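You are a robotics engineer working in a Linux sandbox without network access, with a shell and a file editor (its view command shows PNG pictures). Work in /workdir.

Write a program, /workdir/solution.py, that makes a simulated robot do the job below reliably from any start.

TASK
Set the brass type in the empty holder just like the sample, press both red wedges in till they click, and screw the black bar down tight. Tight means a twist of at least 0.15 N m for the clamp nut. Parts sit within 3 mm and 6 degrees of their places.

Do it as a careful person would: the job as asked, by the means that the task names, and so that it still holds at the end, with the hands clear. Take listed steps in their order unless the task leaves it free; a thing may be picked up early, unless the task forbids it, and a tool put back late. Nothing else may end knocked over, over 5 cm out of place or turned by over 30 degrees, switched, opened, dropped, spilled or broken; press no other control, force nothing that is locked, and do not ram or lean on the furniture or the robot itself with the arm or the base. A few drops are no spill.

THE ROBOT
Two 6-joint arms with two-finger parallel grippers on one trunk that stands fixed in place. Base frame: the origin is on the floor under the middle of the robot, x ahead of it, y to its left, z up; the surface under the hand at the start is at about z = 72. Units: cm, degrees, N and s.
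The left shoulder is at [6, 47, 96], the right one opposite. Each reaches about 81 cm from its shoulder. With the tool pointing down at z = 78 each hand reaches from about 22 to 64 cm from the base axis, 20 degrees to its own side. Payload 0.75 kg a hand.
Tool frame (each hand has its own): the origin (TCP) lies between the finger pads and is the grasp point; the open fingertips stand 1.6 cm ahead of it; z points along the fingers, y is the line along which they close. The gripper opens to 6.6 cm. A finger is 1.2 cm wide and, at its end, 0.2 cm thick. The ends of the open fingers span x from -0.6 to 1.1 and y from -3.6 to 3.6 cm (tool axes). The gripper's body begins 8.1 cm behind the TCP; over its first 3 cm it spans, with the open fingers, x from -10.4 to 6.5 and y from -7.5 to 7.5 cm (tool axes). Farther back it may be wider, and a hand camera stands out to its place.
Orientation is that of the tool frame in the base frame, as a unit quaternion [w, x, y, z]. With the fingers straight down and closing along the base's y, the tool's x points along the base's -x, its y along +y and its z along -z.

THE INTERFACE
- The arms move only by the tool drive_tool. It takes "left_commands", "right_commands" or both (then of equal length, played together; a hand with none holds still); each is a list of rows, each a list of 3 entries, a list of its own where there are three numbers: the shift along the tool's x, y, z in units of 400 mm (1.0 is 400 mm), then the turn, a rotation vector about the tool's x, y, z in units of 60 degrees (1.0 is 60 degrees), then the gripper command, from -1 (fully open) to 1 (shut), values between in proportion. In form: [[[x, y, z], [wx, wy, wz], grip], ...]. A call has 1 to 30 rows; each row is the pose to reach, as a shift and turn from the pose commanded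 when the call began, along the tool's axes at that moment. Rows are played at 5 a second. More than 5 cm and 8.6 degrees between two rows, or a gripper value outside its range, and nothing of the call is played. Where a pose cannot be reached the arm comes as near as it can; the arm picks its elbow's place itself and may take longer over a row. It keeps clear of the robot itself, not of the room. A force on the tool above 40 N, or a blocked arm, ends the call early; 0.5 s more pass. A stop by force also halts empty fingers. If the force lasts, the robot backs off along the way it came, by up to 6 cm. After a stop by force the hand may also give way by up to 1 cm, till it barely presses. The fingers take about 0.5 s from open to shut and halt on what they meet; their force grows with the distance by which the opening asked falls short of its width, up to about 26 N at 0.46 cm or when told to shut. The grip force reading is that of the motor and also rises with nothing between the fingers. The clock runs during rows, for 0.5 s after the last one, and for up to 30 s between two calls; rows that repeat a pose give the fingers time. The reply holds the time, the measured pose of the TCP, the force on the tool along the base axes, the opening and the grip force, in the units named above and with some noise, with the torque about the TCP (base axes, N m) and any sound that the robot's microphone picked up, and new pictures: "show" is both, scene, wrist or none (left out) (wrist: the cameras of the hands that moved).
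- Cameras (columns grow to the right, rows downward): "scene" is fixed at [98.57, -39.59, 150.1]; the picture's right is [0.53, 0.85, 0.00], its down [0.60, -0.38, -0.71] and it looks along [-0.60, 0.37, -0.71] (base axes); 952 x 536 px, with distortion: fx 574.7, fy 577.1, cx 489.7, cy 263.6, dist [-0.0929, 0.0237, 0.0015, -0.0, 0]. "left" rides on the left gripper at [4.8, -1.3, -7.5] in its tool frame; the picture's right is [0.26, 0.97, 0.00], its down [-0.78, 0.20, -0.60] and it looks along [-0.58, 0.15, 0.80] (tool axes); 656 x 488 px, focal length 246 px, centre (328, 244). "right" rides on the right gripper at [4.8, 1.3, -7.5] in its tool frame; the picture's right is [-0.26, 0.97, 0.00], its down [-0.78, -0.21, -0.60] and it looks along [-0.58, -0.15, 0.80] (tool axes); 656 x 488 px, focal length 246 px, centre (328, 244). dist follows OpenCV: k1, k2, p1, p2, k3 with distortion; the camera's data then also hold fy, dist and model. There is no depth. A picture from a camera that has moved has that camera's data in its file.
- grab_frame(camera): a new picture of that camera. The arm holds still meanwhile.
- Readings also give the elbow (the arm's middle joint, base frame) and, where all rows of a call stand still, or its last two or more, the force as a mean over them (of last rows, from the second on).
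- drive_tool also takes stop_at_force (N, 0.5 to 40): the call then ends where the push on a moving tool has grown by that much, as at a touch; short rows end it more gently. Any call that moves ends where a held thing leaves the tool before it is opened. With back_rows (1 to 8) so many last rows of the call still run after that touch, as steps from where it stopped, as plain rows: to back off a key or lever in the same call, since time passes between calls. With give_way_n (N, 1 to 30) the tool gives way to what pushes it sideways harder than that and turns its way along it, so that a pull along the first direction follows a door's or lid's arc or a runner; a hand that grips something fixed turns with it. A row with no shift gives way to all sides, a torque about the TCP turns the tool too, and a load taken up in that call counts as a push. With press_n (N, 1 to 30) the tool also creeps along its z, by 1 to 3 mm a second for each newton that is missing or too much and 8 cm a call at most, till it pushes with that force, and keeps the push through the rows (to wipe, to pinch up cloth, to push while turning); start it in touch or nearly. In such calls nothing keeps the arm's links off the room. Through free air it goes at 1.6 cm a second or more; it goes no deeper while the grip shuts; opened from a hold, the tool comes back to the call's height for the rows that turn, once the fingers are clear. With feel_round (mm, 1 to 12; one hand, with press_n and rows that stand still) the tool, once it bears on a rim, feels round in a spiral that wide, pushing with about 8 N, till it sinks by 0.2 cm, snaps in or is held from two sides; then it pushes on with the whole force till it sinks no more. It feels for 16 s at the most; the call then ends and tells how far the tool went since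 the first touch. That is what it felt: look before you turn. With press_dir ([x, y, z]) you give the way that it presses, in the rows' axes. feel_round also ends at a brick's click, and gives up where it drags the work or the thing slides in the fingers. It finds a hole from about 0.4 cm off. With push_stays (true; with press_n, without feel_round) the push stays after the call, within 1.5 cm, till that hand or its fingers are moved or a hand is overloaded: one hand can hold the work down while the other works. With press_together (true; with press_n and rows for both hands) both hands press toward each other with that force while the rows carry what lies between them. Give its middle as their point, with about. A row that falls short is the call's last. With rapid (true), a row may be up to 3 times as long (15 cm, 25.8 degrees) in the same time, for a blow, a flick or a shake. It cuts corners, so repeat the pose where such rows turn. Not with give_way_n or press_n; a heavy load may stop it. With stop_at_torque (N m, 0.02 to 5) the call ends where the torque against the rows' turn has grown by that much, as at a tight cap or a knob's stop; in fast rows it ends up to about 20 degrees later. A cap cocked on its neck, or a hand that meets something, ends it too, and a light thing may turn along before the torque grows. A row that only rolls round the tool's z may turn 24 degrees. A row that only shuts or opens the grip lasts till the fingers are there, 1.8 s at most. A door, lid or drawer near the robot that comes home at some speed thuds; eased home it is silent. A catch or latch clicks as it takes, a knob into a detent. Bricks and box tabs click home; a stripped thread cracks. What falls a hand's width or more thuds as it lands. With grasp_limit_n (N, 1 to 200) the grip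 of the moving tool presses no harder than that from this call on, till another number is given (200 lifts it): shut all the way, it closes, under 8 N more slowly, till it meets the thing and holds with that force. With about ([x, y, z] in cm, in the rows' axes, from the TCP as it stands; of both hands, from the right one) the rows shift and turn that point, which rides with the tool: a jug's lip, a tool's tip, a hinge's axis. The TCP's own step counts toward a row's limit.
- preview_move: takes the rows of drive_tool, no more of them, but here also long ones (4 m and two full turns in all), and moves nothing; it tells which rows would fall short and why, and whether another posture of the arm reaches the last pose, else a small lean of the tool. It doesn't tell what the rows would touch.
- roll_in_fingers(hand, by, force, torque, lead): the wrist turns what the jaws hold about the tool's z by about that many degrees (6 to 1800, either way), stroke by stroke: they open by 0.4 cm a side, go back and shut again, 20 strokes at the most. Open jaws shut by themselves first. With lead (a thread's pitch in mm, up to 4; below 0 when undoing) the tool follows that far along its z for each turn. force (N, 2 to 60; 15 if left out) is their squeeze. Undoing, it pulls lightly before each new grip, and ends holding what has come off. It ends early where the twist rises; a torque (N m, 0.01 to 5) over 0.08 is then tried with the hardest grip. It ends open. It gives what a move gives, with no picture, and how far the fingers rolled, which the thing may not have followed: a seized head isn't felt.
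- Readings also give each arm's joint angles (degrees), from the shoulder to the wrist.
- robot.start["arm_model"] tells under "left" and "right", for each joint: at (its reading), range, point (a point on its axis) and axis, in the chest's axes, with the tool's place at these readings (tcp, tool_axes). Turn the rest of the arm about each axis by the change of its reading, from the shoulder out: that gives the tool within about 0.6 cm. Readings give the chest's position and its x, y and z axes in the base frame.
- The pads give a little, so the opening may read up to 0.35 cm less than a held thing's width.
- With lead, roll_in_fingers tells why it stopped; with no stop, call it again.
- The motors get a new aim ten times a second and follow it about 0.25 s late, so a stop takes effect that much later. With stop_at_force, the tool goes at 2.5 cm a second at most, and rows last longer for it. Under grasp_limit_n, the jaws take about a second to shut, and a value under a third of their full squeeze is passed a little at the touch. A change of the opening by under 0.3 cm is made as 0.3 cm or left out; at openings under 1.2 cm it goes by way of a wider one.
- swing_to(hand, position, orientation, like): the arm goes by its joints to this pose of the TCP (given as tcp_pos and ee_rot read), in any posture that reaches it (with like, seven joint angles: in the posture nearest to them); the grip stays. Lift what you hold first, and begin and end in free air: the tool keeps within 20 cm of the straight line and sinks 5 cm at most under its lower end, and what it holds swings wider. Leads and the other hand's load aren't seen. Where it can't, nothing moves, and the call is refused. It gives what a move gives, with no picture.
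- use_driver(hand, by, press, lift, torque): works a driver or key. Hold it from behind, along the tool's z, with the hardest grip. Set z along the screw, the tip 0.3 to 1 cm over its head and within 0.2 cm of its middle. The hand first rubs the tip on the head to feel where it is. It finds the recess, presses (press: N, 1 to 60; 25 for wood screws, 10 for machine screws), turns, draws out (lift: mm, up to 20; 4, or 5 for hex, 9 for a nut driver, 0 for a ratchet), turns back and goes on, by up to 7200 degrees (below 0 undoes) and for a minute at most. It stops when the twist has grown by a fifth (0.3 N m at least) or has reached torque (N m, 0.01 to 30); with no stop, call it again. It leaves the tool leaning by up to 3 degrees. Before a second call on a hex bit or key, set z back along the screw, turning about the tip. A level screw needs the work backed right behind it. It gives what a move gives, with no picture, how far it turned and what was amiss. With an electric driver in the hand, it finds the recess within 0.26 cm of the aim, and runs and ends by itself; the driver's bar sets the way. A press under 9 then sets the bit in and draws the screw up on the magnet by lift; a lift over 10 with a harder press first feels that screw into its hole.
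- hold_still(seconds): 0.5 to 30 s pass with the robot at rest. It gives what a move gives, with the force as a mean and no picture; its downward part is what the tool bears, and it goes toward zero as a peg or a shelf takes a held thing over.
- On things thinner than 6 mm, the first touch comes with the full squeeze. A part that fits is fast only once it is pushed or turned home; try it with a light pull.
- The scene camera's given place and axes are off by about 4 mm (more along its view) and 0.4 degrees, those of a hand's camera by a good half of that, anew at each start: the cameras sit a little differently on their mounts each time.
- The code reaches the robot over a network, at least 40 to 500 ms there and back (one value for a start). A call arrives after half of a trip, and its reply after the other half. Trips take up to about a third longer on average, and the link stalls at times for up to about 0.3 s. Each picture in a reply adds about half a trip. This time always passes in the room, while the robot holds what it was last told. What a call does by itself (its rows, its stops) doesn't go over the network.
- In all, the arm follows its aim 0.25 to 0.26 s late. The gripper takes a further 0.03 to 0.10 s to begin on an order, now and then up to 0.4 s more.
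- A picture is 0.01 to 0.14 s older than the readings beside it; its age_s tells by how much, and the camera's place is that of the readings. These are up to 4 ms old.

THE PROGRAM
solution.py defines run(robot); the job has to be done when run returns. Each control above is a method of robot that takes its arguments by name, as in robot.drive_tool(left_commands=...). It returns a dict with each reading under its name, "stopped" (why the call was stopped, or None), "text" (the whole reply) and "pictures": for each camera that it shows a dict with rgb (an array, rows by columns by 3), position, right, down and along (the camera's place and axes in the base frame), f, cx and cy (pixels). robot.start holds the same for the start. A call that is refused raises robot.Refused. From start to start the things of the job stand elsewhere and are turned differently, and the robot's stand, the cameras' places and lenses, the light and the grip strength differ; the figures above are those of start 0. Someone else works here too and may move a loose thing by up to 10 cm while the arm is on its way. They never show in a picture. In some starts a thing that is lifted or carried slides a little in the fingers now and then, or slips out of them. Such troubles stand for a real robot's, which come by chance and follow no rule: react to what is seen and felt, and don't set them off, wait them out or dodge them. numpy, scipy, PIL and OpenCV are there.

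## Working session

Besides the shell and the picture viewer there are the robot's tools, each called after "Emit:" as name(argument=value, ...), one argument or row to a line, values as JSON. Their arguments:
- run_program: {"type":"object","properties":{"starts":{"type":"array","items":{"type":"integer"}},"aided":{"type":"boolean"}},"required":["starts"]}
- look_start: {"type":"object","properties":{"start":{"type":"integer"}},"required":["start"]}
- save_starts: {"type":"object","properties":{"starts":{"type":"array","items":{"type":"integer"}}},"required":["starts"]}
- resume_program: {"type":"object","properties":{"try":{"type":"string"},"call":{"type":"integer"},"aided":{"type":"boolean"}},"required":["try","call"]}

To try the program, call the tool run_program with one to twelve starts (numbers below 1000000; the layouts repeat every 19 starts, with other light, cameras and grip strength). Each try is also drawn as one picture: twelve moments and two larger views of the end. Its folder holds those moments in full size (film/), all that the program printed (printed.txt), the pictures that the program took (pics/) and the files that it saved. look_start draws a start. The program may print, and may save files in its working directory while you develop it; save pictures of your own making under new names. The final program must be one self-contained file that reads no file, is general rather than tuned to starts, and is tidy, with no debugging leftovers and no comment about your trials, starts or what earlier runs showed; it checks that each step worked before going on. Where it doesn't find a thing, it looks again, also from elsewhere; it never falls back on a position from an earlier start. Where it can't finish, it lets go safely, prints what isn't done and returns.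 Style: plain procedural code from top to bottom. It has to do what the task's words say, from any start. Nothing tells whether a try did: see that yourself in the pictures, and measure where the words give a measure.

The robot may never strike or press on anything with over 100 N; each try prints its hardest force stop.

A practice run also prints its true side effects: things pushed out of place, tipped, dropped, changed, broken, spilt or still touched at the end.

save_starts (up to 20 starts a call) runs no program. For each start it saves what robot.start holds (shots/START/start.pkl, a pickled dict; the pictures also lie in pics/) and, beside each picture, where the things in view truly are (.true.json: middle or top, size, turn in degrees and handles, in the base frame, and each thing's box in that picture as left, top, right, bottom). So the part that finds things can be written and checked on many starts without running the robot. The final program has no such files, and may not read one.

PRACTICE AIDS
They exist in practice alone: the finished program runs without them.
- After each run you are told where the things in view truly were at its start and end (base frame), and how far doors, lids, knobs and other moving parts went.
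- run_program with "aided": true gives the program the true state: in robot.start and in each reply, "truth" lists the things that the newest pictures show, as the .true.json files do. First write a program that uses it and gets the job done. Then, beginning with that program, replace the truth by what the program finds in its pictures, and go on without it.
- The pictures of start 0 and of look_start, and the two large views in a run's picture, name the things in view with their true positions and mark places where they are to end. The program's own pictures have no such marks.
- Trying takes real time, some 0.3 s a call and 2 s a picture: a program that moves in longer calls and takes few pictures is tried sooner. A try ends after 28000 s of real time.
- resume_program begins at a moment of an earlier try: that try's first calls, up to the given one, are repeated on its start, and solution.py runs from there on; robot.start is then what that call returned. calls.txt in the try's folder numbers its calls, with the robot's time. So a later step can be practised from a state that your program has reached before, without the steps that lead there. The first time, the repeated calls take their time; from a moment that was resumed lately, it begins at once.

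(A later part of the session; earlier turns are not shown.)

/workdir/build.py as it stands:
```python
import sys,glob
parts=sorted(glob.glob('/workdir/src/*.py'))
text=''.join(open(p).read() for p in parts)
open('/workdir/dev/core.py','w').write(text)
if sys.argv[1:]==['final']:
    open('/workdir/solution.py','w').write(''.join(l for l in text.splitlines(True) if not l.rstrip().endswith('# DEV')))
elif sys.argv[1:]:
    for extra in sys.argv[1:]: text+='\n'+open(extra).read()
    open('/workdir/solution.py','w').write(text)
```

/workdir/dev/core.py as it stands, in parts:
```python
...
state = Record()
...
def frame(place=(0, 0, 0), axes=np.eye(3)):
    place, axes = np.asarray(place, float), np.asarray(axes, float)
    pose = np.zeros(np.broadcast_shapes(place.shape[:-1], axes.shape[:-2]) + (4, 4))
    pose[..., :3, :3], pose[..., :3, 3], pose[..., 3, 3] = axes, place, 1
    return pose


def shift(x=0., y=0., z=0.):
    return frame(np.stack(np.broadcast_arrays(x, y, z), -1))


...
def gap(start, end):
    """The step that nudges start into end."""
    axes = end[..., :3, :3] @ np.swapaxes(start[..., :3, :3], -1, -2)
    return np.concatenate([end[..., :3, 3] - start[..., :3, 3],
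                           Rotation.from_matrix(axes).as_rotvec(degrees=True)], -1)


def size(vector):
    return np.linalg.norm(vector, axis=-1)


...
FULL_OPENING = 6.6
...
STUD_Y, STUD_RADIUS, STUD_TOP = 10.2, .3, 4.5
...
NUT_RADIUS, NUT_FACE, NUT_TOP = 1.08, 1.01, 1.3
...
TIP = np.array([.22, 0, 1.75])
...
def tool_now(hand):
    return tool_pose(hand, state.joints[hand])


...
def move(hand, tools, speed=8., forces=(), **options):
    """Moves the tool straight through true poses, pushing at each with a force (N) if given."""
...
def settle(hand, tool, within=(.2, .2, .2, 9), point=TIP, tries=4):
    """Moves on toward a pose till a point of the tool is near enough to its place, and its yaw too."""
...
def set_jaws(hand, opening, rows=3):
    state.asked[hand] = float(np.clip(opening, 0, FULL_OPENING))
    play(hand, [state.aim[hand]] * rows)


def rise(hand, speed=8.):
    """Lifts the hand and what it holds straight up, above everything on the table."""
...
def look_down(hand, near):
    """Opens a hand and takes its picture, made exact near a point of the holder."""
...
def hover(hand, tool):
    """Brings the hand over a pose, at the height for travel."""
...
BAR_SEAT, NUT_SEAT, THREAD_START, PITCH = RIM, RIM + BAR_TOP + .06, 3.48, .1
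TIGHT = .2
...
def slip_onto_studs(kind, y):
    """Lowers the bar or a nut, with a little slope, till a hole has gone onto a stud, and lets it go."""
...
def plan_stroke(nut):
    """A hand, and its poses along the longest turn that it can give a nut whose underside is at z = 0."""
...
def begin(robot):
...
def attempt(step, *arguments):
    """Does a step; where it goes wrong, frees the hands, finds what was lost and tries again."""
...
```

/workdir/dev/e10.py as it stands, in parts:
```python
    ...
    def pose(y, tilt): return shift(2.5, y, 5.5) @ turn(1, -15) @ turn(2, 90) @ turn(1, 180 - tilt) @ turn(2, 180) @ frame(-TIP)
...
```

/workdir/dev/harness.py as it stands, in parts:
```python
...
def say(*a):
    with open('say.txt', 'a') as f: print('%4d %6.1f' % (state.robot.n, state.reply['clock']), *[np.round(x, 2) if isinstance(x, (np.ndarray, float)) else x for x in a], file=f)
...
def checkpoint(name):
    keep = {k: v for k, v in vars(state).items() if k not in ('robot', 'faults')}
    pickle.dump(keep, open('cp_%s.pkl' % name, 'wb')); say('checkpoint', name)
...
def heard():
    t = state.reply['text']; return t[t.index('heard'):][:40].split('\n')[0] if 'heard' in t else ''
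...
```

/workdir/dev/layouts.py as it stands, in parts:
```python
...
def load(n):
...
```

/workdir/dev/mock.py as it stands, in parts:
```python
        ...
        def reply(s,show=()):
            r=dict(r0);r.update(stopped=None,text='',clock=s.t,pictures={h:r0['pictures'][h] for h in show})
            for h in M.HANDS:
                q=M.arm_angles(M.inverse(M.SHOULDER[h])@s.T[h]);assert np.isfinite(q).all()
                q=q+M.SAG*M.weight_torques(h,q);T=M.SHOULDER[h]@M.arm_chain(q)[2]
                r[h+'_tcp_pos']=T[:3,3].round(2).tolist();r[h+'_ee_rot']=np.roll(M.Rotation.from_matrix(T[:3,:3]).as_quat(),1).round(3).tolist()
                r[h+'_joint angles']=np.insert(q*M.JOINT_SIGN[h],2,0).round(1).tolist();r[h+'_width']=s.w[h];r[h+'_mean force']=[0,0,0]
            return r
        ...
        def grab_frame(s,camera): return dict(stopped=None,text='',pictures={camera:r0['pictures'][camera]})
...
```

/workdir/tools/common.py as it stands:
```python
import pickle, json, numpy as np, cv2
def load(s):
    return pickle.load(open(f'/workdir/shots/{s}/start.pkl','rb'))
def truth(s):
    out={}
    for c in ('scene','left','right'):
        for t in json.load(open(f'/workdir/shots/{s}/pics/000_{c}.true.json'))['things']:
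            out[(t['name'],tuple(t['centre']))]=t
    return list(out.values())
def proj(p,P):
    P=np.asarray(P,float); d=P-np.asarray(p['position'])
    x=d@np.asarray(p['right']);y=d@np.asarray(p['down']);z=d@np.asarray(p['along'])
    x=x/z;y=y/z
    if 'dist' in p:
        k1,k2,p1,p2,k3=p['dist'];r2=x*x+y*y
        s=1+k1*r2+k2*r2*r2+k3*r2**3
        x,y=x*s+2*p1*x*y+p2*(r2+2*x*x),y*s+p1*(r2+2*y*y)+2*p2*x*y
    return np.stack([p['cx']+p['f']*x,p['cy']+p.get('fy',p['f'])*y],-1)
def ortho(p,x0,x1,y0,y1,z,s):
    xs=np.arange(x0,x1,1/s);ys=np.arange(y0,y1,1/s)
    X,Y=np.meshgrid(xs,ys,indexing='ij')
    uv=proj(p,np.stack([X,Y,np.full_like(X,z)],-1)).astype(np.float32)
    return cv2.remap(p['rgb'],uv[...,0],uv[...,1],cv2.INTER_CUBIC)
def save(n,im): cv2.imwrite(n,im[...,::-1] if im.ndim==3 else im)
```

```bash
cd /workdir && for s in 2004; do grep "turned\|stroke\|TROUBLE\|STEP 1[67]" runs/069_start$s/say.txt | tail -42 | sed 's/  */ /g' | cut -c1-150; done; cat dev/lg.py
```

```text
 625 1472.4 stroke right 19 15.0
 630 1487.8 turned 135.0 0.0 True 2.0 [-0.5 -9.83 3.46] [0.14 0.02 0.14]
 636 1503.2 turned 82.5 135.0 False 2.04 [ -0.24 -10.28 3.37] [ 0.02 -0.02 0. ]
 641 1517.9 turned 135.0 217.5 True 2.0 [-0.51 -9.84 3.45] [-0.01 0.12 0.14]
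 646 1535.3 turned 135.0 352.5 True 2.0 [-0.48 -9.84 3.44] [-0.01 0.12 0.08]
 652 1550.1 turned 82.5 487.5 False 2.07 [ 0.07 -10.2 3.4 ] [ 0.07 -0.08 0.06]
 658 1564.0 turned 82.5 570.0 False 2.07 [ 0.01 -10.19 3.41] [ 0.07 -0.06 0.09]
 664 1579.2 turned 112.5 652.5 False 2.07 [ 0.05 -10.2 3.44] [ 0.01 -0.05 0.01]
 671 1596.4 turned 112.5 765.0 False 2.07 [ -0.1 -10.17 3.36] [ 0.09 -0.07 0.04]
 678 1614.9 turned 135.0 877.5 True 2.0 [-0.46 -9.84 3.45] [0. 0.04 0.16]
 684 1630.0 turned 90.0 1012.5 False 2.04 [ -0.3 -10.28 3.35] [ 0.04 -0.1 0.09]
 688 1643.8 turned 135.0 1102.5 True 2.0 [-0.45 -9.85 3.46] [-0.04 0.11 0.13]
 694 1659.7 turned 120.0 1237.5 False 2.07 [ -0.09 -10.17 3.37] [ 0.04 -0.05 0.11]
 700 1674.1 turned 90.0 1357.5 False 2.07 [ 0.09 -10.2 3.4 ] [ 0.09 -0.09 0.07]
 707 1691.4 TROUBLE stopped in row 20 (right hand): the held thing left the tool; the commanded pose is now the measured one 
 710 1696.0 stroke right 19 15.0
 717 1714.5 TROUBLE stopped in row 20 (right hand): the held thing left the tool; the commanded pose is now the measured one 
 720 1719.2 stroke right 19 15.0
 725 1736.2 turned 135.0 0.0 True 2.0 [-0.43 -9.86 3.39] [0.05 0.05 0.11]
 729 1751.4 turned 135.0 135.0 True 2.07 [ -0.15 -10.1 3.45] [ 0.08 -0.03 0.07]
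 735 1766.6 turned 90.0 270.0 False 2.07 [ 0. -10.21 3.41] [ 0.07 -0.01 0.09]
 741 1781.0 turned 90.0 360.0 False 2.07 [ 0.07 -10.19 3.46] [ 0. -0.05 -0.02]
 747 1795.6 turned 90.0 450.0 False 2.07 [ 0.04 -10.18 3.43] [ 0.06 -0.09 0. ]
 754 1811.3 TROUBLE stopped in row 14 (right hand): the held thing left the tool; the commanded pose is now the measured one 
 757 1816.3 stroke right 19 15.0
 764 1829.8 turned 30.0 0.0 False 2.04 [ -0.19 -10.64 3.28] [ 0.03 -0.02 0.01]
 771 1843.8 TROUBLE stopped in row 14 (right hand): the held thing left the tool; the commanded pose is now the measured one 
 774 1848.8 stroke right 19 15.0
 780 1866.5 turned 135.0 0.0 True 2.07 [ 0.05 -10.23 3.47] [-0.05 0.09 0.08]
 787 1883.2 TROUBLE stopped in row 14 (right hand): the held thing left the tool; the commanded pose is now the measured one 
 790 1888.3 stroke right 19 15.0
 795 1905.0 turned 135.0 0.0 True 2.0 [-0.38 -9.89 3.39] [0.03 0.07 0.05]
 801 1918.5 turned 52.5 135.0 False 0.0 [ -1.03 -11.42 3.09] [-0.03 -0.04 0.01]
 805 1932.3 turned 135.0 187.5 True 2.07 [ -0.09 -10.15 3.46] [-0.05 0.05 0.09]
 812 1949.2 TROUBLE stopped in row 15 (right hand): the held thing left the tool; the commanded pose is now the measured one 
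 815 1954.2 stroke right 19 15.0
 824 1974.7 TROUBLE stopped in row 20 (right hand): the held thing left the tool; the commanded pose is now the measured one 
 827 1979.5 stroke right 19 15.0
 833 1997.7 turned 135.0 0.0 True 2.07 [ -0.03 -10.18 3.48] [-0.02 0.02 0.11]
 840 2016.5 TROUBLE stopped in row 20 (right hand): the held thing left the tool; the commanded pose is now the measured one 
 843 2021.1 stroke right 19 15.0
 856 2048.7 TROUBLE stopped in row 20 (right hand): the held thing left the tool; the commanded pose is now the measured one 
import sys,pickle,time; sys.path[:0]=['/workdir/dev','/workdir/tools']
from core import *; import core
from common import save
np.set_printoptions(linewidth=200,suppress=True,precision=2)
def openlog(d):
    L,S=pickle.load(open(f'/workdir/runs/{d}/log.pkl','rb'));vars(state).update(S)
    for e in L:
        if 'left_tcp_pos' in e: take_readings(e);e['q']=dict(state.joints)
    return L
def viewof(e,h=None,model=True):
    h=h or [c for c in e['pictures'] if c!='scene'][0];p=dict(e['pictures'][h]);p['rgb']=cv2.imdecode(p['rgb'],1)
    if h=='scene':
        v=make_view(p);v.pose=state.model.scene;return v
    take_readings(e);state.load=dict(e['load']);return make_view(p,h)
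def overlay(v,kind,poses,c,half=50,k=4):
    x0,y0=np.clip(np.round(c).astype(int)-half,0,np.array(v.image.shape[1::-1])-2*half)
    im=cv2.resize(v.image[y0:y0+2*half,x0:x0+2*half],None,fx=k,fy=k,interpolation=cv2.INTER_CUBIC).clip(0,255).astype(np.uint8)
    for pose,col in zip(poses,[(0,255,0),(0,255,255),(255,255,0),(255,0,255)]):
        e=part_edges(kind,carry(inverse(pose),v.pose[:3,3]))
        for p in project(v,carry(pose,e[:,:3])): cv2.circle(im,tuple(((p-[x0,y0]+.5)*k).astype(int)),1,col,-1)
    return im
def at(L,n):
    e=[e for e in L if set(e.get('pictures') or ())-{'scene'} and e['n']>=n][0];state.values=e['values'];state.model=build_model(state.values);return viewof(e)
def sheet(ims,n=3,name='m'):
    n=min(len(ims),n)
    while len(ims)%n: ims.append(ims[0]*0)
    save('/workdir/v/%s.png'%name,np.vstack([np.hstack(ims[i:i+n]) for i in range(0,len(ims),n)]))
def cp(run,name): return pickle.load(open(f'/workdir/runs/{run}/cp_{name}.pkl','rb'))
```

```bash
cd /workdir && cat > tools/t90.py <<'EOF'
import re,glob,sys
for d in sorted(sum([glob.glob('/workdir/runs/%s*'%p) for p in sys.argv[1:]],[])):
    out=[];tot=0;cur=None
    for l in open(d+'/say.txt'):
        w=l.replace('[',' ').replace(']',' ').split()
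        if len(w)>3 and w[2]=='STEP' and w[3] in('16','17'):
            cur=[];out.append(cur);tot=0
        elif cur is not None and len(w)>2:
            if w[2]=='stroke': cur.append((tot,'<%s%s,%s>'%(w[3][0],w[4],w[5].split('.')[0])))
            if w[2]=='turned':
                tot+=float(w[3]); cur.append((tot,'%d%s%d(%s)'%(tot,'+' if w[5]=='True' else '!',float(w[3]),w[-1].lstrip('0'))))
            if w[2]=='TROUBLE': cur.append((tot,'T'))
    for c in out:
        s=[t for tt,t in c if tt>2000 or '!' in t or t[0] in '<T']
        print(d.split('/')[-1][-4:],' '.join(s)[:190])
EOF
python tools/t90.py 065 069; ls runs/069_start2004; cat runs/069_start2004/calls.txt | sed -n '600,625p' | cut -c1-200
```

```text
1026 <r21,7> 2100+150(.05) 2167!67(-0.02) 2175!7(.)
1026 <l19,15> 2025+135(.05) 2160+135(.05) 2235!75(.02) 2250!15(.08)
1027 <r22,0> 2047+157(.05) 2190!142(-0.01) 2191!1(.)
1027 <l22,0> 2047+157(.03) 2175!127(.06) 2182!7(.03)
1028 <r22,7> 2047+157(.05) 2205+157(.17) 2212!7(.08) 2220!7(.02)
1028 <l19,15> 2025+135(.07) 2160+135(.16) 2175!15(.02) 2310+135(-0.08) 2325!15(.05) 2340!15(.09)
1029 <r22,7> 2047+157(.04) 2205+157(.15) 2212!7(.01) 2227!15(-0.04)
1029 <l9,30> 2040+60(.07) 2100+60(.02) 2160+60(.08) 2182!22(.02) 2242+60(.16) 2302+60(.2) 2303!1(.19) 2304!1(.)
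1030 <r22,0> 2047+157(.07) 2197!150(.03) 2198!1(-0.03)
1030 <l22,0> 2047+157(.05) 2205+157(.16) 2220!15(.03) 2235!15(.08)
1031 T <r16,22> 2025+112(.03) 2137+112(.05) 2190!52(.03) 2212!22(-0.06)
1031 <l22,0> 2047+157(.03) 2197!150(.) 2205!7(.02)
1032 <r22,0> 2047+157(.08) 2197!150(-0.08) 2198!1(.)
1032 <l22,0> 2047+157(.04) 2182!135(.06) 2197!15(.01)
1034 <r22,0> 2047+157(.05) 2182!135(-0.02) 2197!15(.06)
1034 <l22,0> 2047+157(.04) 2205+157(.1) 2220!15(-0.01) 2227!7(.01)
1035 <r19,15> 2025+135(.07) 2160+135(.11) 2190!30(.03) 2191!1(.07)
1035 <l9,30> 2040+60(.04) 2100+60(.09) 2160+60(.12) 2182!22(.02) 2205!22(.01)
1036 <r22,0> 2047+157(.05) 2205+157(.19) 2227!22(.) 2228!1(.01)
1036 <l22,0> 2047+157(.05) 2190!142(-0.01) 2220!30(.)
1037 <r22,0> 2047+157(.03) 2205!157(.03) 2212!7(-0.01)
1037 <l22,0> 2047+157(.07) 2182!135(.06) 2197!15(-0.02)
1033 <r22,0> 2047+157(.08) 2175!127(.02) 2182!7(-0.02)
1033 <l22,0> 2047+157(.03) 2197!150(.01) 2198!1(.08)
1038 <r21,7> 2100+150(.05) 2205!105(.05) 2220!15(.03)
1038 <l22,7> 2047+157(.06) 2205!157(-0.02) 2212!7(.06)
1039 <r19,15> 2025+135(.04) 2160+135(.06) 2295+135(.16) 2400!105(-0.03) 2415!15(.08)
1039 <l9,30> 2040+60(.06) 2100+60(.07) 2160+60(.13) 2175!15(.1) 2235+60(.14) 2295+60(.13) 2355+60(.17) 2415+60(.1) 2475+60(.23) 2535+60(.15) 2595+60(.13) 2655+60(.15) 2685!30(.05) 2745+60(.06) 28
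1040 <r14,22> 2047+97(.06) 2145+97(.14) 2160!15(.01) 2175!15(.02)
1040 <l14,30> 2047+97(.07) 2145+97(.09) 2167!22(-0.08) 2168!1(-0.02)
1041 <r22,0> 2047+157(.08) 2205+157(.11) 2220!15(.03) T <r22,0> 2242!22(-0.03) 2265!22(.04)
1041 <l22,0> 2047+157(.05) 2167!120(.06) 2168!1(.03)
1042 <r14,22> 2047+97(.07) 2145+97(.06) 2242+97(.1) 2340+97(.12) 2437+97(.14) 2535+97(.14) 2587!52(-0.01) 2685+97(.12) 2782+97(.08) 2880+97(.12) 2977+97(.03) 3075+97(.14) 3172+97(.06) 3202!30(.06
1042 <l15,30> 2100+105(.05) 2205+105(.19) T <l15,30> 2235!30(.09) T <l15,30> 2340+105(-0.03) 2445!105(.1) 2550+105(.17) 2580!30(.06) 2595!15(.01)
1043 <r21,7> 2100+150(.03) 2182!82(.03) 2183!1(.02)
1043 <l19,15> 2025+135(.08) 2160+135(.11) 2190!30(.) 2191!1(.04)
1044 <r19,7> 2025+135(.04) 2160+135(.13) 2190!30(.01) 2197!7(.03)
1044 <l10,30> 2025+67(.02) 2092+67(.03) 2160+67(.16) 2182!22(.01) 2250+67(.14) 2272!22(.05) 2340+67(.24) 2400!60(.09) 2467+67(.15) 2535+67(.13) 2602+67(.06) 2670+67(.17) 2737+67(.09) 2738!1(.05) 
1048 <r22,7> 2047+157(.09) 2190!142(.03) 2205!15(.03)
1048 <l9,30> 2040+60(.02) 2100+60(.02) 2160+60(.13) 2167!7(.02) 2175!7(.01)
1052 <r22,0> 2047+157(.1) 2182!135(.) 2197!15(-0.01)
1052 <l22,0> 2047+157(.05) 2205+157(.02) 2235!30(-0.01) 2250!15(.05)
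1058 <r19,15> 2025+135(.09) 2160+135(.05) 2182!22(.) T <r19,15> 2317+135(.13) T <r19,15> 2452+135(.08) 2453!1(.06) 2551!97(.07) 2686+135(.12) 2783!97(.06) 2881!97(.05) 2978!97(.08) 3113+135(.14) 
1058 <l9,30> 2040+60(.08) 2100+60(.07) 2160+60(.11) 2220+60(.13) 2235!15(.05) 2295+60(.12) 2347!52(.08) 2400!52(.1) 2430!30(.01)
2004 <r19,15> 2025+135(.02) 2160+135(.06) 2295+135(.2) 2430+135(.16) T <r19,15> 2565+135(.14) 2647!82(.) 2782+135(.14) 2917+135(.08) 3000!82(.06) 3082!82(.09) 3195!112(.01) 3307!112(.04) 3442+135
calls.txt
cp_end.pkl
cp_s-1.pkl
cp_s0.pkl
cp_s1.pkl
cp_s10.pkl
cp_s11.pkl
cp_s12.pkl
cp_s13.pkl
cp_s14.pkl
cp_s15.pkl
cp_s16.pkl
cp_s2.pkl
cp_s3.pkl
cp_s4.pkl
cp_s5.pkl
cp_s6.pkl
cp_s7.pkl
cp_s8.pkl
cp_s9.pkl
film
film.png
log.pkl
pics
printed.txt
say.txt
solution.py
600 1408.0 s drive_tool
601 1409.5 s drive_tool
602 1411.1 s drive_tool
603 1415.9 s drive_tool
604 1417.3 s drive_tool
605 1422.2 s drive_tool
606 1423.6 s drive_tool
607 1425.0 s drive_tool
608 1426.7 s drive_tool
609 1433.1 s drive_tool
610 1434.4 s drive_tool
611 1439.2 s drive_tool
612 1440.7 s drive_tool
613 1442.1 s drive_tool
614 1443.7 s drive_tool
615 1450.1 s drive_tool
616 1451.5 s drive_tool
617 1456.5 s drive_tool
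618 1458.0 s drive_tool
619 1459.6 s drive_tool
620 1465.4 s drive_tool
621 1466.3 s swing_to
622 1467.4 s swing_to
623 1469.0 s drive_tool
624 1470.6 s drive_tool
625 1472.4 s drive_tool
```

```bash
cd /workdir; grep -rn "roll_in_fingers" dev/*.py | cut -c1-200 | head
```

```text
(no output)
```

```bash
cd /workdir && cat > tools/t91.py <<'EOF'
import sys,pickle,glob,re
import numpy as np
for d in sorted(sum([glob.glob('/workdir/runs/%s*'%p) for p in sys.argv[1:]],[])):
    ns=[int(l.split()[0]) for l in open(d+'/say.txt') if ' turned ' in l]
    if not ns: continue
    L,_=pickle.load(open(d+'/log.pkl','rb'))
    E={e['n']:e for e in L}
    out=[]
    for n in (ns[3],ns[-8]):
        e=E[n]; h=e['moved'][0] if e['moved'] else None
        if h: out.append((h,e[h+'_grasp_force'],e[h+'_width']))
    print(d[-4:],out)
    del L,E
EOF
python tools/t91.py 069; cat runs/069_start2004/printed.txt | cut -c1-300 | head; python - <<'EOF'
import pickle
L,_=pickle.load(open('/workdir/runs/069_start2004/log.pkl','rb'))
for e in L:
    if 596<=e['n']<=624: print(e['n'],e['name'],e['rows'],e['kw'],e.get('right_width'),e.get('right_grasp_force'),e.get('right_ft_force'),e.get('right_wrist_torque'),str(e.get('stopped'))[:60])
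EOF
```

```text
1033 [('right', 33.3, 2.07), ('left', 32.7, 2.03)]
1038 [('right', 33.6, 2.05), ('left', 32.8, 2.05)]
1039 [('right', 22.9, 2.07), ('left', 23.1, 2.05)]
1040 [('right', 27.7, 2.08), ('left', 27.7, 2.08)]
1041 [('right', 31.2, 2.08), ('left', 30.9, 2.08)]
1042 [('right', 25.0, 2.06), ('left', 24.9, 2.06)]
1043 [('right', 33.0, 2.05), ('left', 32.7, 2.09)]
1044 [('right', 29.7, 2.04)]
1048 [('right', 33.0, 2.06), ('left', 33.3, 2.06)]
1052 [('right', 32.9, 2.09), ('left', 32.5, 2.06)]
1058 [('right', 24.7, 2.09), ('left', 24.9, 2.05)]
2004 [('right', 26.7, 2.04)]
FAILED 16 screwing a nut down stopped in row 20 (right hand): the held thing left the tool; the commanded pose is now the measured one
clock 2058.9
596 drive_tool 3 {} 3.15 0.1 [-2.7, -0.4, 1.1] [-0.03, -0.01, -0.03] None
597 drive_tool 3 {} 2.07 25.9 [-4.9, -1.6, 1.2] [-0.04, -0.13, 0.01] None
598 drive_tool 20 {'stop_at_torque': 0.2} 2.07 25.6 [-0.5, -1.4, -0.2] [0.06, 0.03, 0.02] None
599 drive_tool 2 {} 3.18 0.0 [-3.7, -2.4, 1.3] [0.06, 0.0, 0.01] None
600 drive_tool 20 {} 3.18 0.0 [-0.4, 0.2, 0.3] [-0.01, 0.01, 0.04] None
601 drive_tool 3 {} 3.18 0.1 [4.1, 2.2, -0.5] [-0.03, 0.0, -0.01] None
602 drive_tool 3 {} 2.04 26.0 [1.9, 2.4, 0.2] [0.11, -0.04, -0.07] None
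603 drive_tool 20 {'stop_at_torque': 0.2} 2.04 26.0 [-3.3, -2.7, 0.0] [0.1, -0.06, 0.06] None
604 drive_tool 2 {} 3.15 0.1 [1.6, 0.5, 0.6] [-0.05, 0.01, -0.02] None
605 drive_tool 20 {} 3.15 0.1 [-3.3, -1.1, 0.7] [-0.03, 0.0, -0.04] None
606 drive_tool 3 {} 3.15 0.0 [-4.7, -0.6, 1.1] [-0.01, -0.03, -0.04] None
607 drive_tool 3 {} 3.15 0.1 [-0.7, 0.0, 1.4] [-0.06, -0.06, -0.02] None
608 drive_tool 3 {} 2.07 25.6 [2.8, 1.4, 5.7] [-0.09, -0.01, 0.04] None
609 drive_tool 20 {'stop_at_torque': 0.2} 2.04 26.6 [-2.3, -2.8, -1.7] [0.01, 0.05, 0.2] None
610 drive_tool 2 {} 3.15 0.0 [-3.9, -2.8, 0.7] [-0.01, -0.01, -0.01] None
611 drive_tool 20 {} 3.15 0.0 [-3.9, -2.0, 1.0] [-0.03, 0.03, -0.05] None
612 drive_tool 3 {} 3.15 0.1 [-3.9, -2.5, 2.1] [0.0, -0.07, 0.01] None
613 drive_tool 3 {} 3.15 0.0 [-5.0, -1.7, 1.7] [0.02, -0.01, 0.02] None
614 drive_tool 3 {} 2.07 26.1 [-3.7, -1.7, 3.0] [-0.1, 0.12, 0.06] None
615 drive_tool 20 {'stop_at_torque': 0.2} 2.0 25.8 [-8.4, -4.4, 1.3] [0.06, 0.01, 0.16] None
616 drive_tool 2 {} 3.18 0.1 [-3.1, -2.3, 0.5] [-0.02, 0.03, 0.05] None
617 drive_tool 21 {} 3.18 0.0 [-4.2, -1.7, 0.9] [-0.03, 0.02, -0.05] None
618 drive_tool 3 {} 3.18 0.0 [-1.1, -0.6, 0.3] [0.05, -0.04, 0.0] None
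619 drive_tool 3 {} 2.07 25.6 [0.3, 1.1, 0.8] [0.01, 0.02, 0.09] None
620 drive_tool 20 {'stop_at_torque': 0.2} 0.0 19.9 [-1.6, 0.2, 2.3] [-0.03, 0.02, -0.03] stopped in row 13 (right hand): the held thing left the tool
621 swing_to 0 {'hand': 'left', 'position': [28.561406395022473, 51.13762382401026, 110.69038018571138], 'orientation': [0.09311096156194767, -0.08672745695130239, 0.9918320794378143, 0.008821748456559876]} 0.0 20.6 [-0.6, 0.3, 2.1] [-0.06, 0.03, -0.05] None
622 swing_to 0 {'hand': 'right', 'position': [56.36832105171873, -16.004459309638783, 78.31168302734841], 'orientation': [0.11496750180490588, -0.04942766785904416, 0.9919672147180163, 0.01845058544697317]} 0.0 20.6 [-0.8, 0.2, 0.2] [0.0, -0.04, -0.03] None
623 drive_tool 3 {} 0.0 20.2 [0.0, -0.1, 0.7] [0.03, 0.01, 0.02] None
624 drive_tool 3 {} 0.59 0.0 [-0.8, 0.3, 0.3] [0.03, 0.05, -0.01] None
```

```bash
cd /workdir && grep -ln "nut" dev/e*.py; for f in $(grep -ln "stop_at_torque" dev/e*.py); do echo "--- $f"; cat $f | cut -c1-220 | head -50; done; python - <<'EOF'
import json,glob
t=json.load(open(sorted(glob.glob('/workdir/shots/0/pics/*scene.true.json'))[0]))
t=t if isinstance(t,list) else t.get('things',t)
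for x in t:
    if 'nut' in x['name'] or 'holder' in x['name']: print(x)
EOF
```

```text
dev/e17.py
dev/e21.py
dev/e7.py
dev/e8.py
dev/e9.py
--- dev/e9.py
def main(robot):
    restore(robot, '/workdir/runs/025_start3/cp_s15.pkl')
    y = -STUD_Y; part = [p for p in state.parts if p.kind == 'nut' and p.placed][0]
    hand, tools = plan_stroke(y, part); level = 2.55
    def tq(): return float(np.array(state.reply[hand + '_wrist_torque']) @ tool_now(hand)[:3, 2])
    base = shift(z=level) @ tools[4]
    def at(a): return shift(0, y) @ turn(2, -a) @ shift(0, -y) @ base
    move(hand, [shift(z=level) @ t for t in tools[1:5]]); set_jaws(hand, 0, 3)
    for a in range(4, 41, 4):
        move(hand, [at(a)], 8., rest=0); t = tq()
        say('A', a, state.opening[hand], gap(at(a) @ frame(TIP), tool_now(hand) @ frame(TIP)), '%.3f' % t, heard(), rel('nut')[-16:])
    for lim in (.1, .15, .2, .25, .3, .4):
        set_jaws(hand, 3.2, 3); move(hand, [at(0)]); set_jaws(hand, 0, 3); t0 = tq()
        ok = play(hand, aims_for(hand, joints_for(hand, np.array([at(a) for a in range(2, 31, 2)]))), stop_at_torque=lim)
        r = [e for e in LOG if e['name'] == 'drive_tool'][-1]
        say('L', lim, '%.3f' % t0, r['stopped'], r['right_wrist_torque'], state.opening[hand], gap(at(0) @ frame(TIP), tool_now(hand) @ frame(TIP)), heard(), rel('nut')[-16:])
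{'name': 'clamp nut', 'centre': [48.4, -14.9, 72.7], 'size': [2.2, 2.2, 1.3], 'yaw': 118.0, 'tilt': 0, 'foot_top_z': [72.0, 73.3], 'box': [450, 345, 464, 359]}
{'name': 'clamp nut', 'centre': [38.0, -29.5, 72.7], 'size': [2.2, 2.2, 1.3], 'yaw': -86.0, 'tilt': 0, 'foot_top_z': [72.0, 73.3], 'box': [343, 339, 358, 354]}
```

```bash
cd /workdir && cat > tools/t92.py <<'EOF'
import sys,pickle,glob,re
import numpy as np
from scipy.spatial.transform import Rotation
for d in sorted(sum([glob.glob('/workdir/runs/%s*'%p) for p in sys.argv[1:]],[])):
    L,_=pickle.load(open(d+'/log.pkl','rb'))
    E={e['n']:e for e in L}
    out=[];cur=None
    for l in open(d+'/say.txt'):
        w=l.replace('[',' ').replace(']',' ').split()
        if len(w)>3 and w[2]=='STEP' and w[3] in('16','17'): cur=[];out.append(cur);tot=0
        elif cur is not None and len(w)>2 and w[2]=='turned':
            tot+=float(w[3]); n=int(w[0])
            while E[n]['name']!='drive_tool': n-=1
            e=E[n];h=e['moved'][0]
            q=e[h+'_ee_rot'];z=Rotation.from_quat([*q[1:],q[0]]).as_matrix()[:,2]
            t=-np.dot(e[h+'_wrist_torque'],z)/abs(z[2])
            cur.append((tot,t,w[5]=='True'))
    for c in out:
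        if not c: continue
        f=[t for tt,t,_ in c if tt<2100]
        print(d[-4:],'free %.3f sd %.3f max %.2f|'%(np.mean(f),np.std(f),max(f)),' '.join('%d%s%s'%(tt,'+' if ok else '!',('%.2f'%t).lstrip('0')) for tt,t,ok in c if tt>=2100)[:150])
    del L,E
EOF
python tools/t92.py 069
```

```text
1033 free 0.056 sd 0.015 max 0.08| 2175!-0.19 2182!-0.20
1033 free 0.044 sd 0.020 max 0.08| 2197!-0.23 2198!-0.27
1038 free 0.044 sd 0.025 max 0.10| 2100+.03 2205!-0.15 2220!-0.11
1038 free 0.043 sd 0.015 max 0.07| 2205!-0.16 2212!-0.16
1039 free 0.030 sd 0.024 max 0.06| 2160+.03 2295+.18 2400!-0.06 2415!-0.06
1039 free 0.000 sd 0.034 max 0.07| 2100+.01 2160+.10 2175!-0.08 2235+.16 2295+.15 2355+.11 2415+.08 2475+.14 2535+.14 2595+.08 2655+.13 2685!.04 2745+.04 2805+.19 2865+.17 2895!-0.02 29
1040 free 0.001 sd 0.043 max 0.07| 2145+.08 2160!-0.18 2175!-0.08
1040 free 0.024 sd 0.044 max 0.10| 2145+-0.00 2167!-0.12 2168!-0.08
1041 free 0.042 sd 0.022 max 0.08| 2205+.11 2220!-0.14 2242!-0.10 2265!-0.04
1041 free 0.046 sd 0.026 max 0.10| 2167!-0.18 2168!-0.18
1042 free 0.037 sd 0.025 max 0.09| 2145+.01 2242+.07 2340+.08 2437+.10 2535+.12 2587!-0.01 2685+.11 2782+.09 2880+.12 2977+-0.01 3075+.11 3172+.09 3202!.00 3300+.07 3397+.07 3420!-0.04 
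1042 free 0.016 sd 0.047 max 0.10| 2100+-0.01 2205+.23 2235!.13 2340+-0.04 2445!.06 2550+.18 2580!.04 2595!-0.06
1043 free 0.026 sd 0.020 max 0.06| 2100+.02 2182!-0.21 2183!-0.10
1043 free 0.016 sd 0.040 max 0.11| 2160+.06 2190!-0.12 2191!-0.23
1044 free 0.036 sd 0.016 max 0.07| 2160+.13 2190!-0.11 2197!-0.14
1044 free -0.033 sd 0.032 max 0.03| 2160+.15 2182!-0.07 2250+.12 2272!.03 2340+.17 2400!-0.04 2467+.14 2535+.12 2602+.13 2670+.14 2737+.14 2738!.01 2739!-0.04
1048 free 0.037 sd 0.031 max 0.11| 2190!-0.21 2205!-0.18
1048 free -0.056 sd 0.033 max 0.03| 2100+-0.07 2160+.13 2167!-0.08 2175!-0.07
1052 free 0.059 sd 0.018 max 0.10| 2182!-0.23 2197!-0.24
1052 free 0.046 sd 0.022 max 0.09| 2205+.01 2235!-0.24 2250!-0.26
1058 free 0.035 sd 0.026 max 0.09| 2160+.02 2182!-0.04 2317+.12 2452+.09 2453!-0.04 2551!-0.06 2686+.12 2783!-0.03 2881!-0.03 2978!-0.06 3113+.11 3248+.21 3346!-0.01 3481+.02 3488!-0.05
1058 free 0.009 sd 0.042 max 0.11| 2100+-0.01 2160+.06 2220+.11 2235!-0.04 2295+.13 2347!-0.01 2400!.01 2430!-0.02
2004 free 0.017 sd 0.020 max 0.05| 2160+.03 2295+.21 2430+.15 2565+.12 2647!-0.06 2782+.16 2917+.10 3000!-0.04 3082!-0.01 3195!-0.03 3307!-0.04 3442+.17 3532!-0.05 3667+.15 3787!-0.04 3
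```

```bash
cd /workdir && cat > dev/e22.py <<'EOF'
def twist_on(hand):
    r = state.reply; z = tool_now(hand)[:3, 2]
    return -float(np.dot(r[hand + '_wrist_torque'], z)) / abs(z[2])
def nut_yaw(y):
    r = state.robot.grab_frame(camera='scene')
    t = [t for t in r.get('truth', []) if 'nut' in t['name'] and t['centre'][2] > 74.5]
    t.sort(key=lambda t: t['centre'][1] * np.sign(y))
    return (t[-1]['yaw'], t[-1]['centre'][2]) if t else None
def probe_nut(y):
    nut = slip_onto_studs("nut", y)
    nut.placed, nut.pose = True, shift(0, y, THREAD_START)
    hand, stroke = plan_stroke(nut)
    say('stroke', hand, len(stroke), np.degrees(np.arccos(-stroke[0, 2, 2])))
    state.asked[hand] = FULL_OPENING
    hover(hand, shift(z=nut.pose[2, 3]) @ stroke[0])
    view = look_down(hand, nut.pose[:3, 3])
    say('Y0', nut_yaw(y))
    turned, slow = 0., 0
    while slow < 3:
        tools = shift(z=nut.pose[2, 3]) @ stroke
        state.asked[hand] = 2 * NUT_RADIUS + 1
        reached = size(gap(tools, tool_now(hand))[:, 3:]).argmin()
        move(hand, list(tools[reached::-1]) if turned else [shift(z=2.) @ tools[0], tools[0]], 12.)
        settle(hand, tools[0], (.25, .25, .2, 9), tries=6)
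        set_jaws(hand, 0)
        angles = 7.5 * np.arange(len(tools))
        tools = shift(z=-PITCH * angles / 360) @ tools
        if turned < 2115:
            n = int(min(len(tools) - 1, (2115 - turned) / 7.5))
            move(hand, list(tools[1:n + 1]), 12., stop_at_torque=TIGHT)
            angle = angles[n]
            if turned < 200 or turned + angle > 2100: say('Y', turned + angle, nut_yaw(y), '%.2f' % twist_on(hand))
        else:
            if not slow: checkpoint('slow%d' % (y > 0))
            slow += 1
            for i in range(1, min(len(tools), 9)):
                move(hand, [tools[i]], 12.)
                tw = twist_on(hand)
                say('S', turned + angles[i], nut_yaw(y), '%.2f' % tw, state.opening[hand], state.reply[hand + '_grasp_force'], gap(tools[i] @ frame(TIP), tool_now(hand) @ frame(TIP))[[0, 1, 5]], heard())
            angle = angles[i]
        turned += angle
        nut.pose[2, 3] = max(nut.pose[2, 3] - PITCH * angle / 360, NUT_SEAT)
        set_jaws(hand, 2 * NUT_RADIUS + 1, 2)
        if slow: say('open', nut_yaw(y))
    rise(hand)
def main(robot):
    begin(robot)
    attempt(get_bearings); attempt(find_everything); attempt(set_bar)
    for y in (-STUD_Y, STUD_Y):
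        checkpoint('n%d' % (y > 0)); attempt(probe_nut, y)
    attempt(clear_hands)
EOF
python build.py dev/harness.py dev/e22.py
```

```text
(no output)
```

Emit:
run_program(
  starts=[1039,1058,1033],
  aided=true,
)

```text
start 1039: the program ran to its end; ended at 1063 s after 575 calls; force stops 0; side effects: none; picture: runs/070_start1039/film.png
truly, at the start (base frame, cm): letter k type middle [59.2, 35.2, 73.6], turned -138.0 degrees; letter e type middle [53.5, 10.2, 73.6], turned 115.0 degrees; letter e type middle [55.9, 19.2, 73.6], turned 72.0 degrees; letter p type middle [47.1, 6.6, 73.6], turned 31.0 degrees; letter s type middle [53.9, 27.1, 73.6], turned 127.0 degrees; flower type middle [47.3, 13.0, 73.6], turned 105.0 degrees; letter w type middle [49.1, 20.7, 73.6], turned 74.0 degrees; letter a type middle [59.6, 8.6, 73.6], turned 174.0 degrees; letter r type middle [44.6, 25.8, 73.6], turned -83.0 degrees; letter m type middle [63.6, 20.4, 73.6], turned 38.0 degrees; flower type middle [44.3, -8.1, 73.6], turned 169.0 degrees; clamp bar middle [51.6, -38.4, 73.2], turned -76.0 degrees; red wedge middle [45.1, -0.9, 72.8], turned 162.0 degrees; clamp nut middle [48.1, -17.3, 72.7], turned 101.0 degrees; red wedge middle [51.0, 1.8, 72.8], turned 72.0 degrees; clamp nut middle [51.3, -23.8, 72.7], turned -134.0 degrees
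truly, at the end (base frame, cm): letter k type middle [59.2, 35.2, 73.6], turned -138.0 degrees; letter e type middle [53.5, 10.2, 73.6], turned 115.0 degrees; letter e type middle [55.9, 19.2, 73.6], turned 72.0 degrees; letter p type middle [47.1, 6.6, 73.6], turned 31.0 degrees; letter s type middle [53.9, 27.1, 73.6], turned 127.0 degrees; flower type middle [47.3, 13.0, 73.6], turned 105.0 degrees; letter w type middle [49.1, 20.7, 73.6], turned 74.0 degrees; letter a type middle [59.6, 8.6, 73.6], turned 174.0 degrees; letter r type middle [44.6, 25.8, 73.6], turned -83.0 degrees; letter m type middle [63.6, 20.4, 73.6], turned 38.0 degrees; flower type middle [44.3, -8.1, 73.6], turned 169.0 degrees; clamp bar middle [57.5, -5.9, 75.1], turned -90.0 degrees; red wedge middle [45.1, -0.9, 72.8], turned 162.0 degrees; clamp nut middle [57.5, -16.2, 75.5], turned -35.0 degrees; red wedge middle [51.0, 1.8, 72.8], turned 72.0 degrees; clamp nut middle [57.5, 4.2, 75.5], turned -61.0 degrees

start 1058: the program ran to its end; ended at 1060 s after 516 calls; force stops 0; side effects: none; picture: runs/070_start1058/film.png
truly, at the start (base frame, cm): letter k type middle [59.2, 35.2, 73.6], turned -138.0 degrees; letter e type middle [53.5, 10.2, 73.6], turned 115.0 degrees; letter e type middle [55.9, 19.2, 73.6], turned 72.0 degrees; letter p type middle [47.1, 6.6, 73.6], turned 31.0 degrees; letter s type middle [53.9, 27.1, 73.6], turned 127.0 degrees; flower type middle [47.3, 13.0, 73.6], turned 105.0 degrees; letter w type middle [49.1, 20.7, 73.6], turned 74.0 degrees; letter a type middle [59.6, 8.6, 73.6], turned 174.0 degrees; letter r type middle [44.6, 25.8, 73.6], turned -83.0 degrees; letter m type middle [63.6, 20.4, 73.6], turned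 38.0 degrees; flower type middle [44.3, -8.1, 73.6], turned 169.0 degrees; clamp bar middle [51.6, -38.4, 73.2], turned -76.0 degrees; red wedge middle [45.1, -0.9, 72.8], turned 162.0 degrees; clamp nut middle [48.1, -17.3, 72.7], turned 101.0 degrees; red wedge middle [51.0, 1.8, 72.8], turned 72.0 degrees; clamp nut middle [51.3, -23.8, 72.7], turned -134.0 degrees
truly, at the end (base frame, cm): letter k type middle [59.2, 35.2, 73.6], turned -138.0 degrees; letter e type middle [53.5, 10.2, 73.6], turned 115.0 degrees; letter e type middle [55.9, 19.2, 73.6], turned 72.0 degrees; letter p type middle [47.1, 6.6, 73.6], turned 31.0 degrees; letter s type middle [53.9, 27.1, 73.6], turned 127.0 degrees; flower type middle [47.3, 13.0, 73.6], turned 105.0 degrees; letter w type middle [49.1, 20.7, 73.6], turned 74.0 degrees; letter a type middle [59.6, 8.6, 73.6], turned 174.0 degrees; letter r type middle [44.6, 25.8, 73.6], turned -83.0 degrees; letter m type middle [63.6, 20.4, 73.6], turned 38.0 degrees; flower type middle [44.3, -8.1, 73.6], turned 169.0 degrees; clamp bar middle [57.6, -5.9, 75.1], turned -90.0 degrees; red wedge middle [45.1, -0.9, 72.8], turned 162.0 degrees; clamp nut middle [57.5, -16.2, 75.5], turned -35.0 degrees; red wedge middle [51.0, 1.8, 72.8], turned 72.0 degrees; clamp nut middle [57.5, 4.2, 75.5], turned 100.0 degrees
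truly, parts that move: bench scale tare button slides from 0 (shut) to 2 (open) mm: -0 at the start, -0 to -0 on the way, -0 at the end

start 1033: the program ran to its end; ended at 713 s after 359 calls; force stops 0; side effects: none; picture: runs/070_start1033/film.png
truly, at the start (base frame, cm): letter k type middle [35.6, 4.9, 73.6], turned -68.0 degrees; letter e type middle [49.9, 1.1, 73.6], turned 0.0 degrees; letter e type middle [32.9, 32.4, 73.6], turned 131.0 degrees; letter p type middle [49.5, -4.2, 73.6], turned 61.0 degrees; letter s type middle [39.4, 30.4, 73.6], turned 23.0 degrees; flower type middle [36.3, 18.5, 73.6], turned 80.0 degrees; letter w type middle [41.1, 40.9, 73.6], turned 149.0 degrees; letter a type middle [47.5, 25.2, 73.6], turned 75.0 degrees; letter r type middle [36.3, -4.2, 73.6], turned -12.0 degrees; letter m type middle [41.8, 35.4, 73.6], turned -80.0 degrees; flower type middle [39.5, 13.5, 73.6], turned 18.0 degrees; clamp bar middle [32.7, -19.9, 73.2], turned -69.0 degrees; red wedge middle [41.2, 19.4, 72.8], turned 48.0 degrees; clamp nut middle [31.7, 12.3, 72.7], turned -110.0 degrees; red wedge middle [49.1, -12.4, 72.8], turned 159.0 degrees; clamp nut middle [27.9, 6.2, 72.7], turned -162.0 degrees
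truly, at the end (base frame, cm): letter k type middle [35.6, 4.9, 73.6], turned -68.0 degrees; letter e type middle [49.9, 1.1, 73.6], turned 0.0 degrees; letter e type middle [32.9, 32.4, 73.6], turned 131.0 degrees; letter p type middle [49.5, -4.2, 73.6], turned 61.0 degrees; letter s type middle [39.4, 30.4, 73.6], turned 23.0 degrees; flower type middle [36.3, 18.5, 73.6], turned 80.0 degrees; letter w type middle [41.1, 40.9, 73.6], turned 149.0 degrees; letter a type middle [47.5, 25.2, 73.6], turned 75.0 degrees; letter r type middle [36.3, -4.2, 73.6], turned -12.0 degrees; letter m type middle [41.8, 35.4, 73.6], turned -80.0 degrees; flower type middle [39.5, 13.5, 73.6], turned 18.0 degrees; clamp bar middle [42.5, -1.1, 75.1], turned -90.0 degrees; red wedge middle [41.2, 19.4, 72.8], turned 48.0 degrees; clamp nut middle [42.5, -11.2, 75.5], turned -88.0 degrees; red wedge middle [49.1, -12.4, 72.8], turned 159.0 degrees; clamp nut middle [42.5, 9.2, 75.5], turned -127.0 degrees
```

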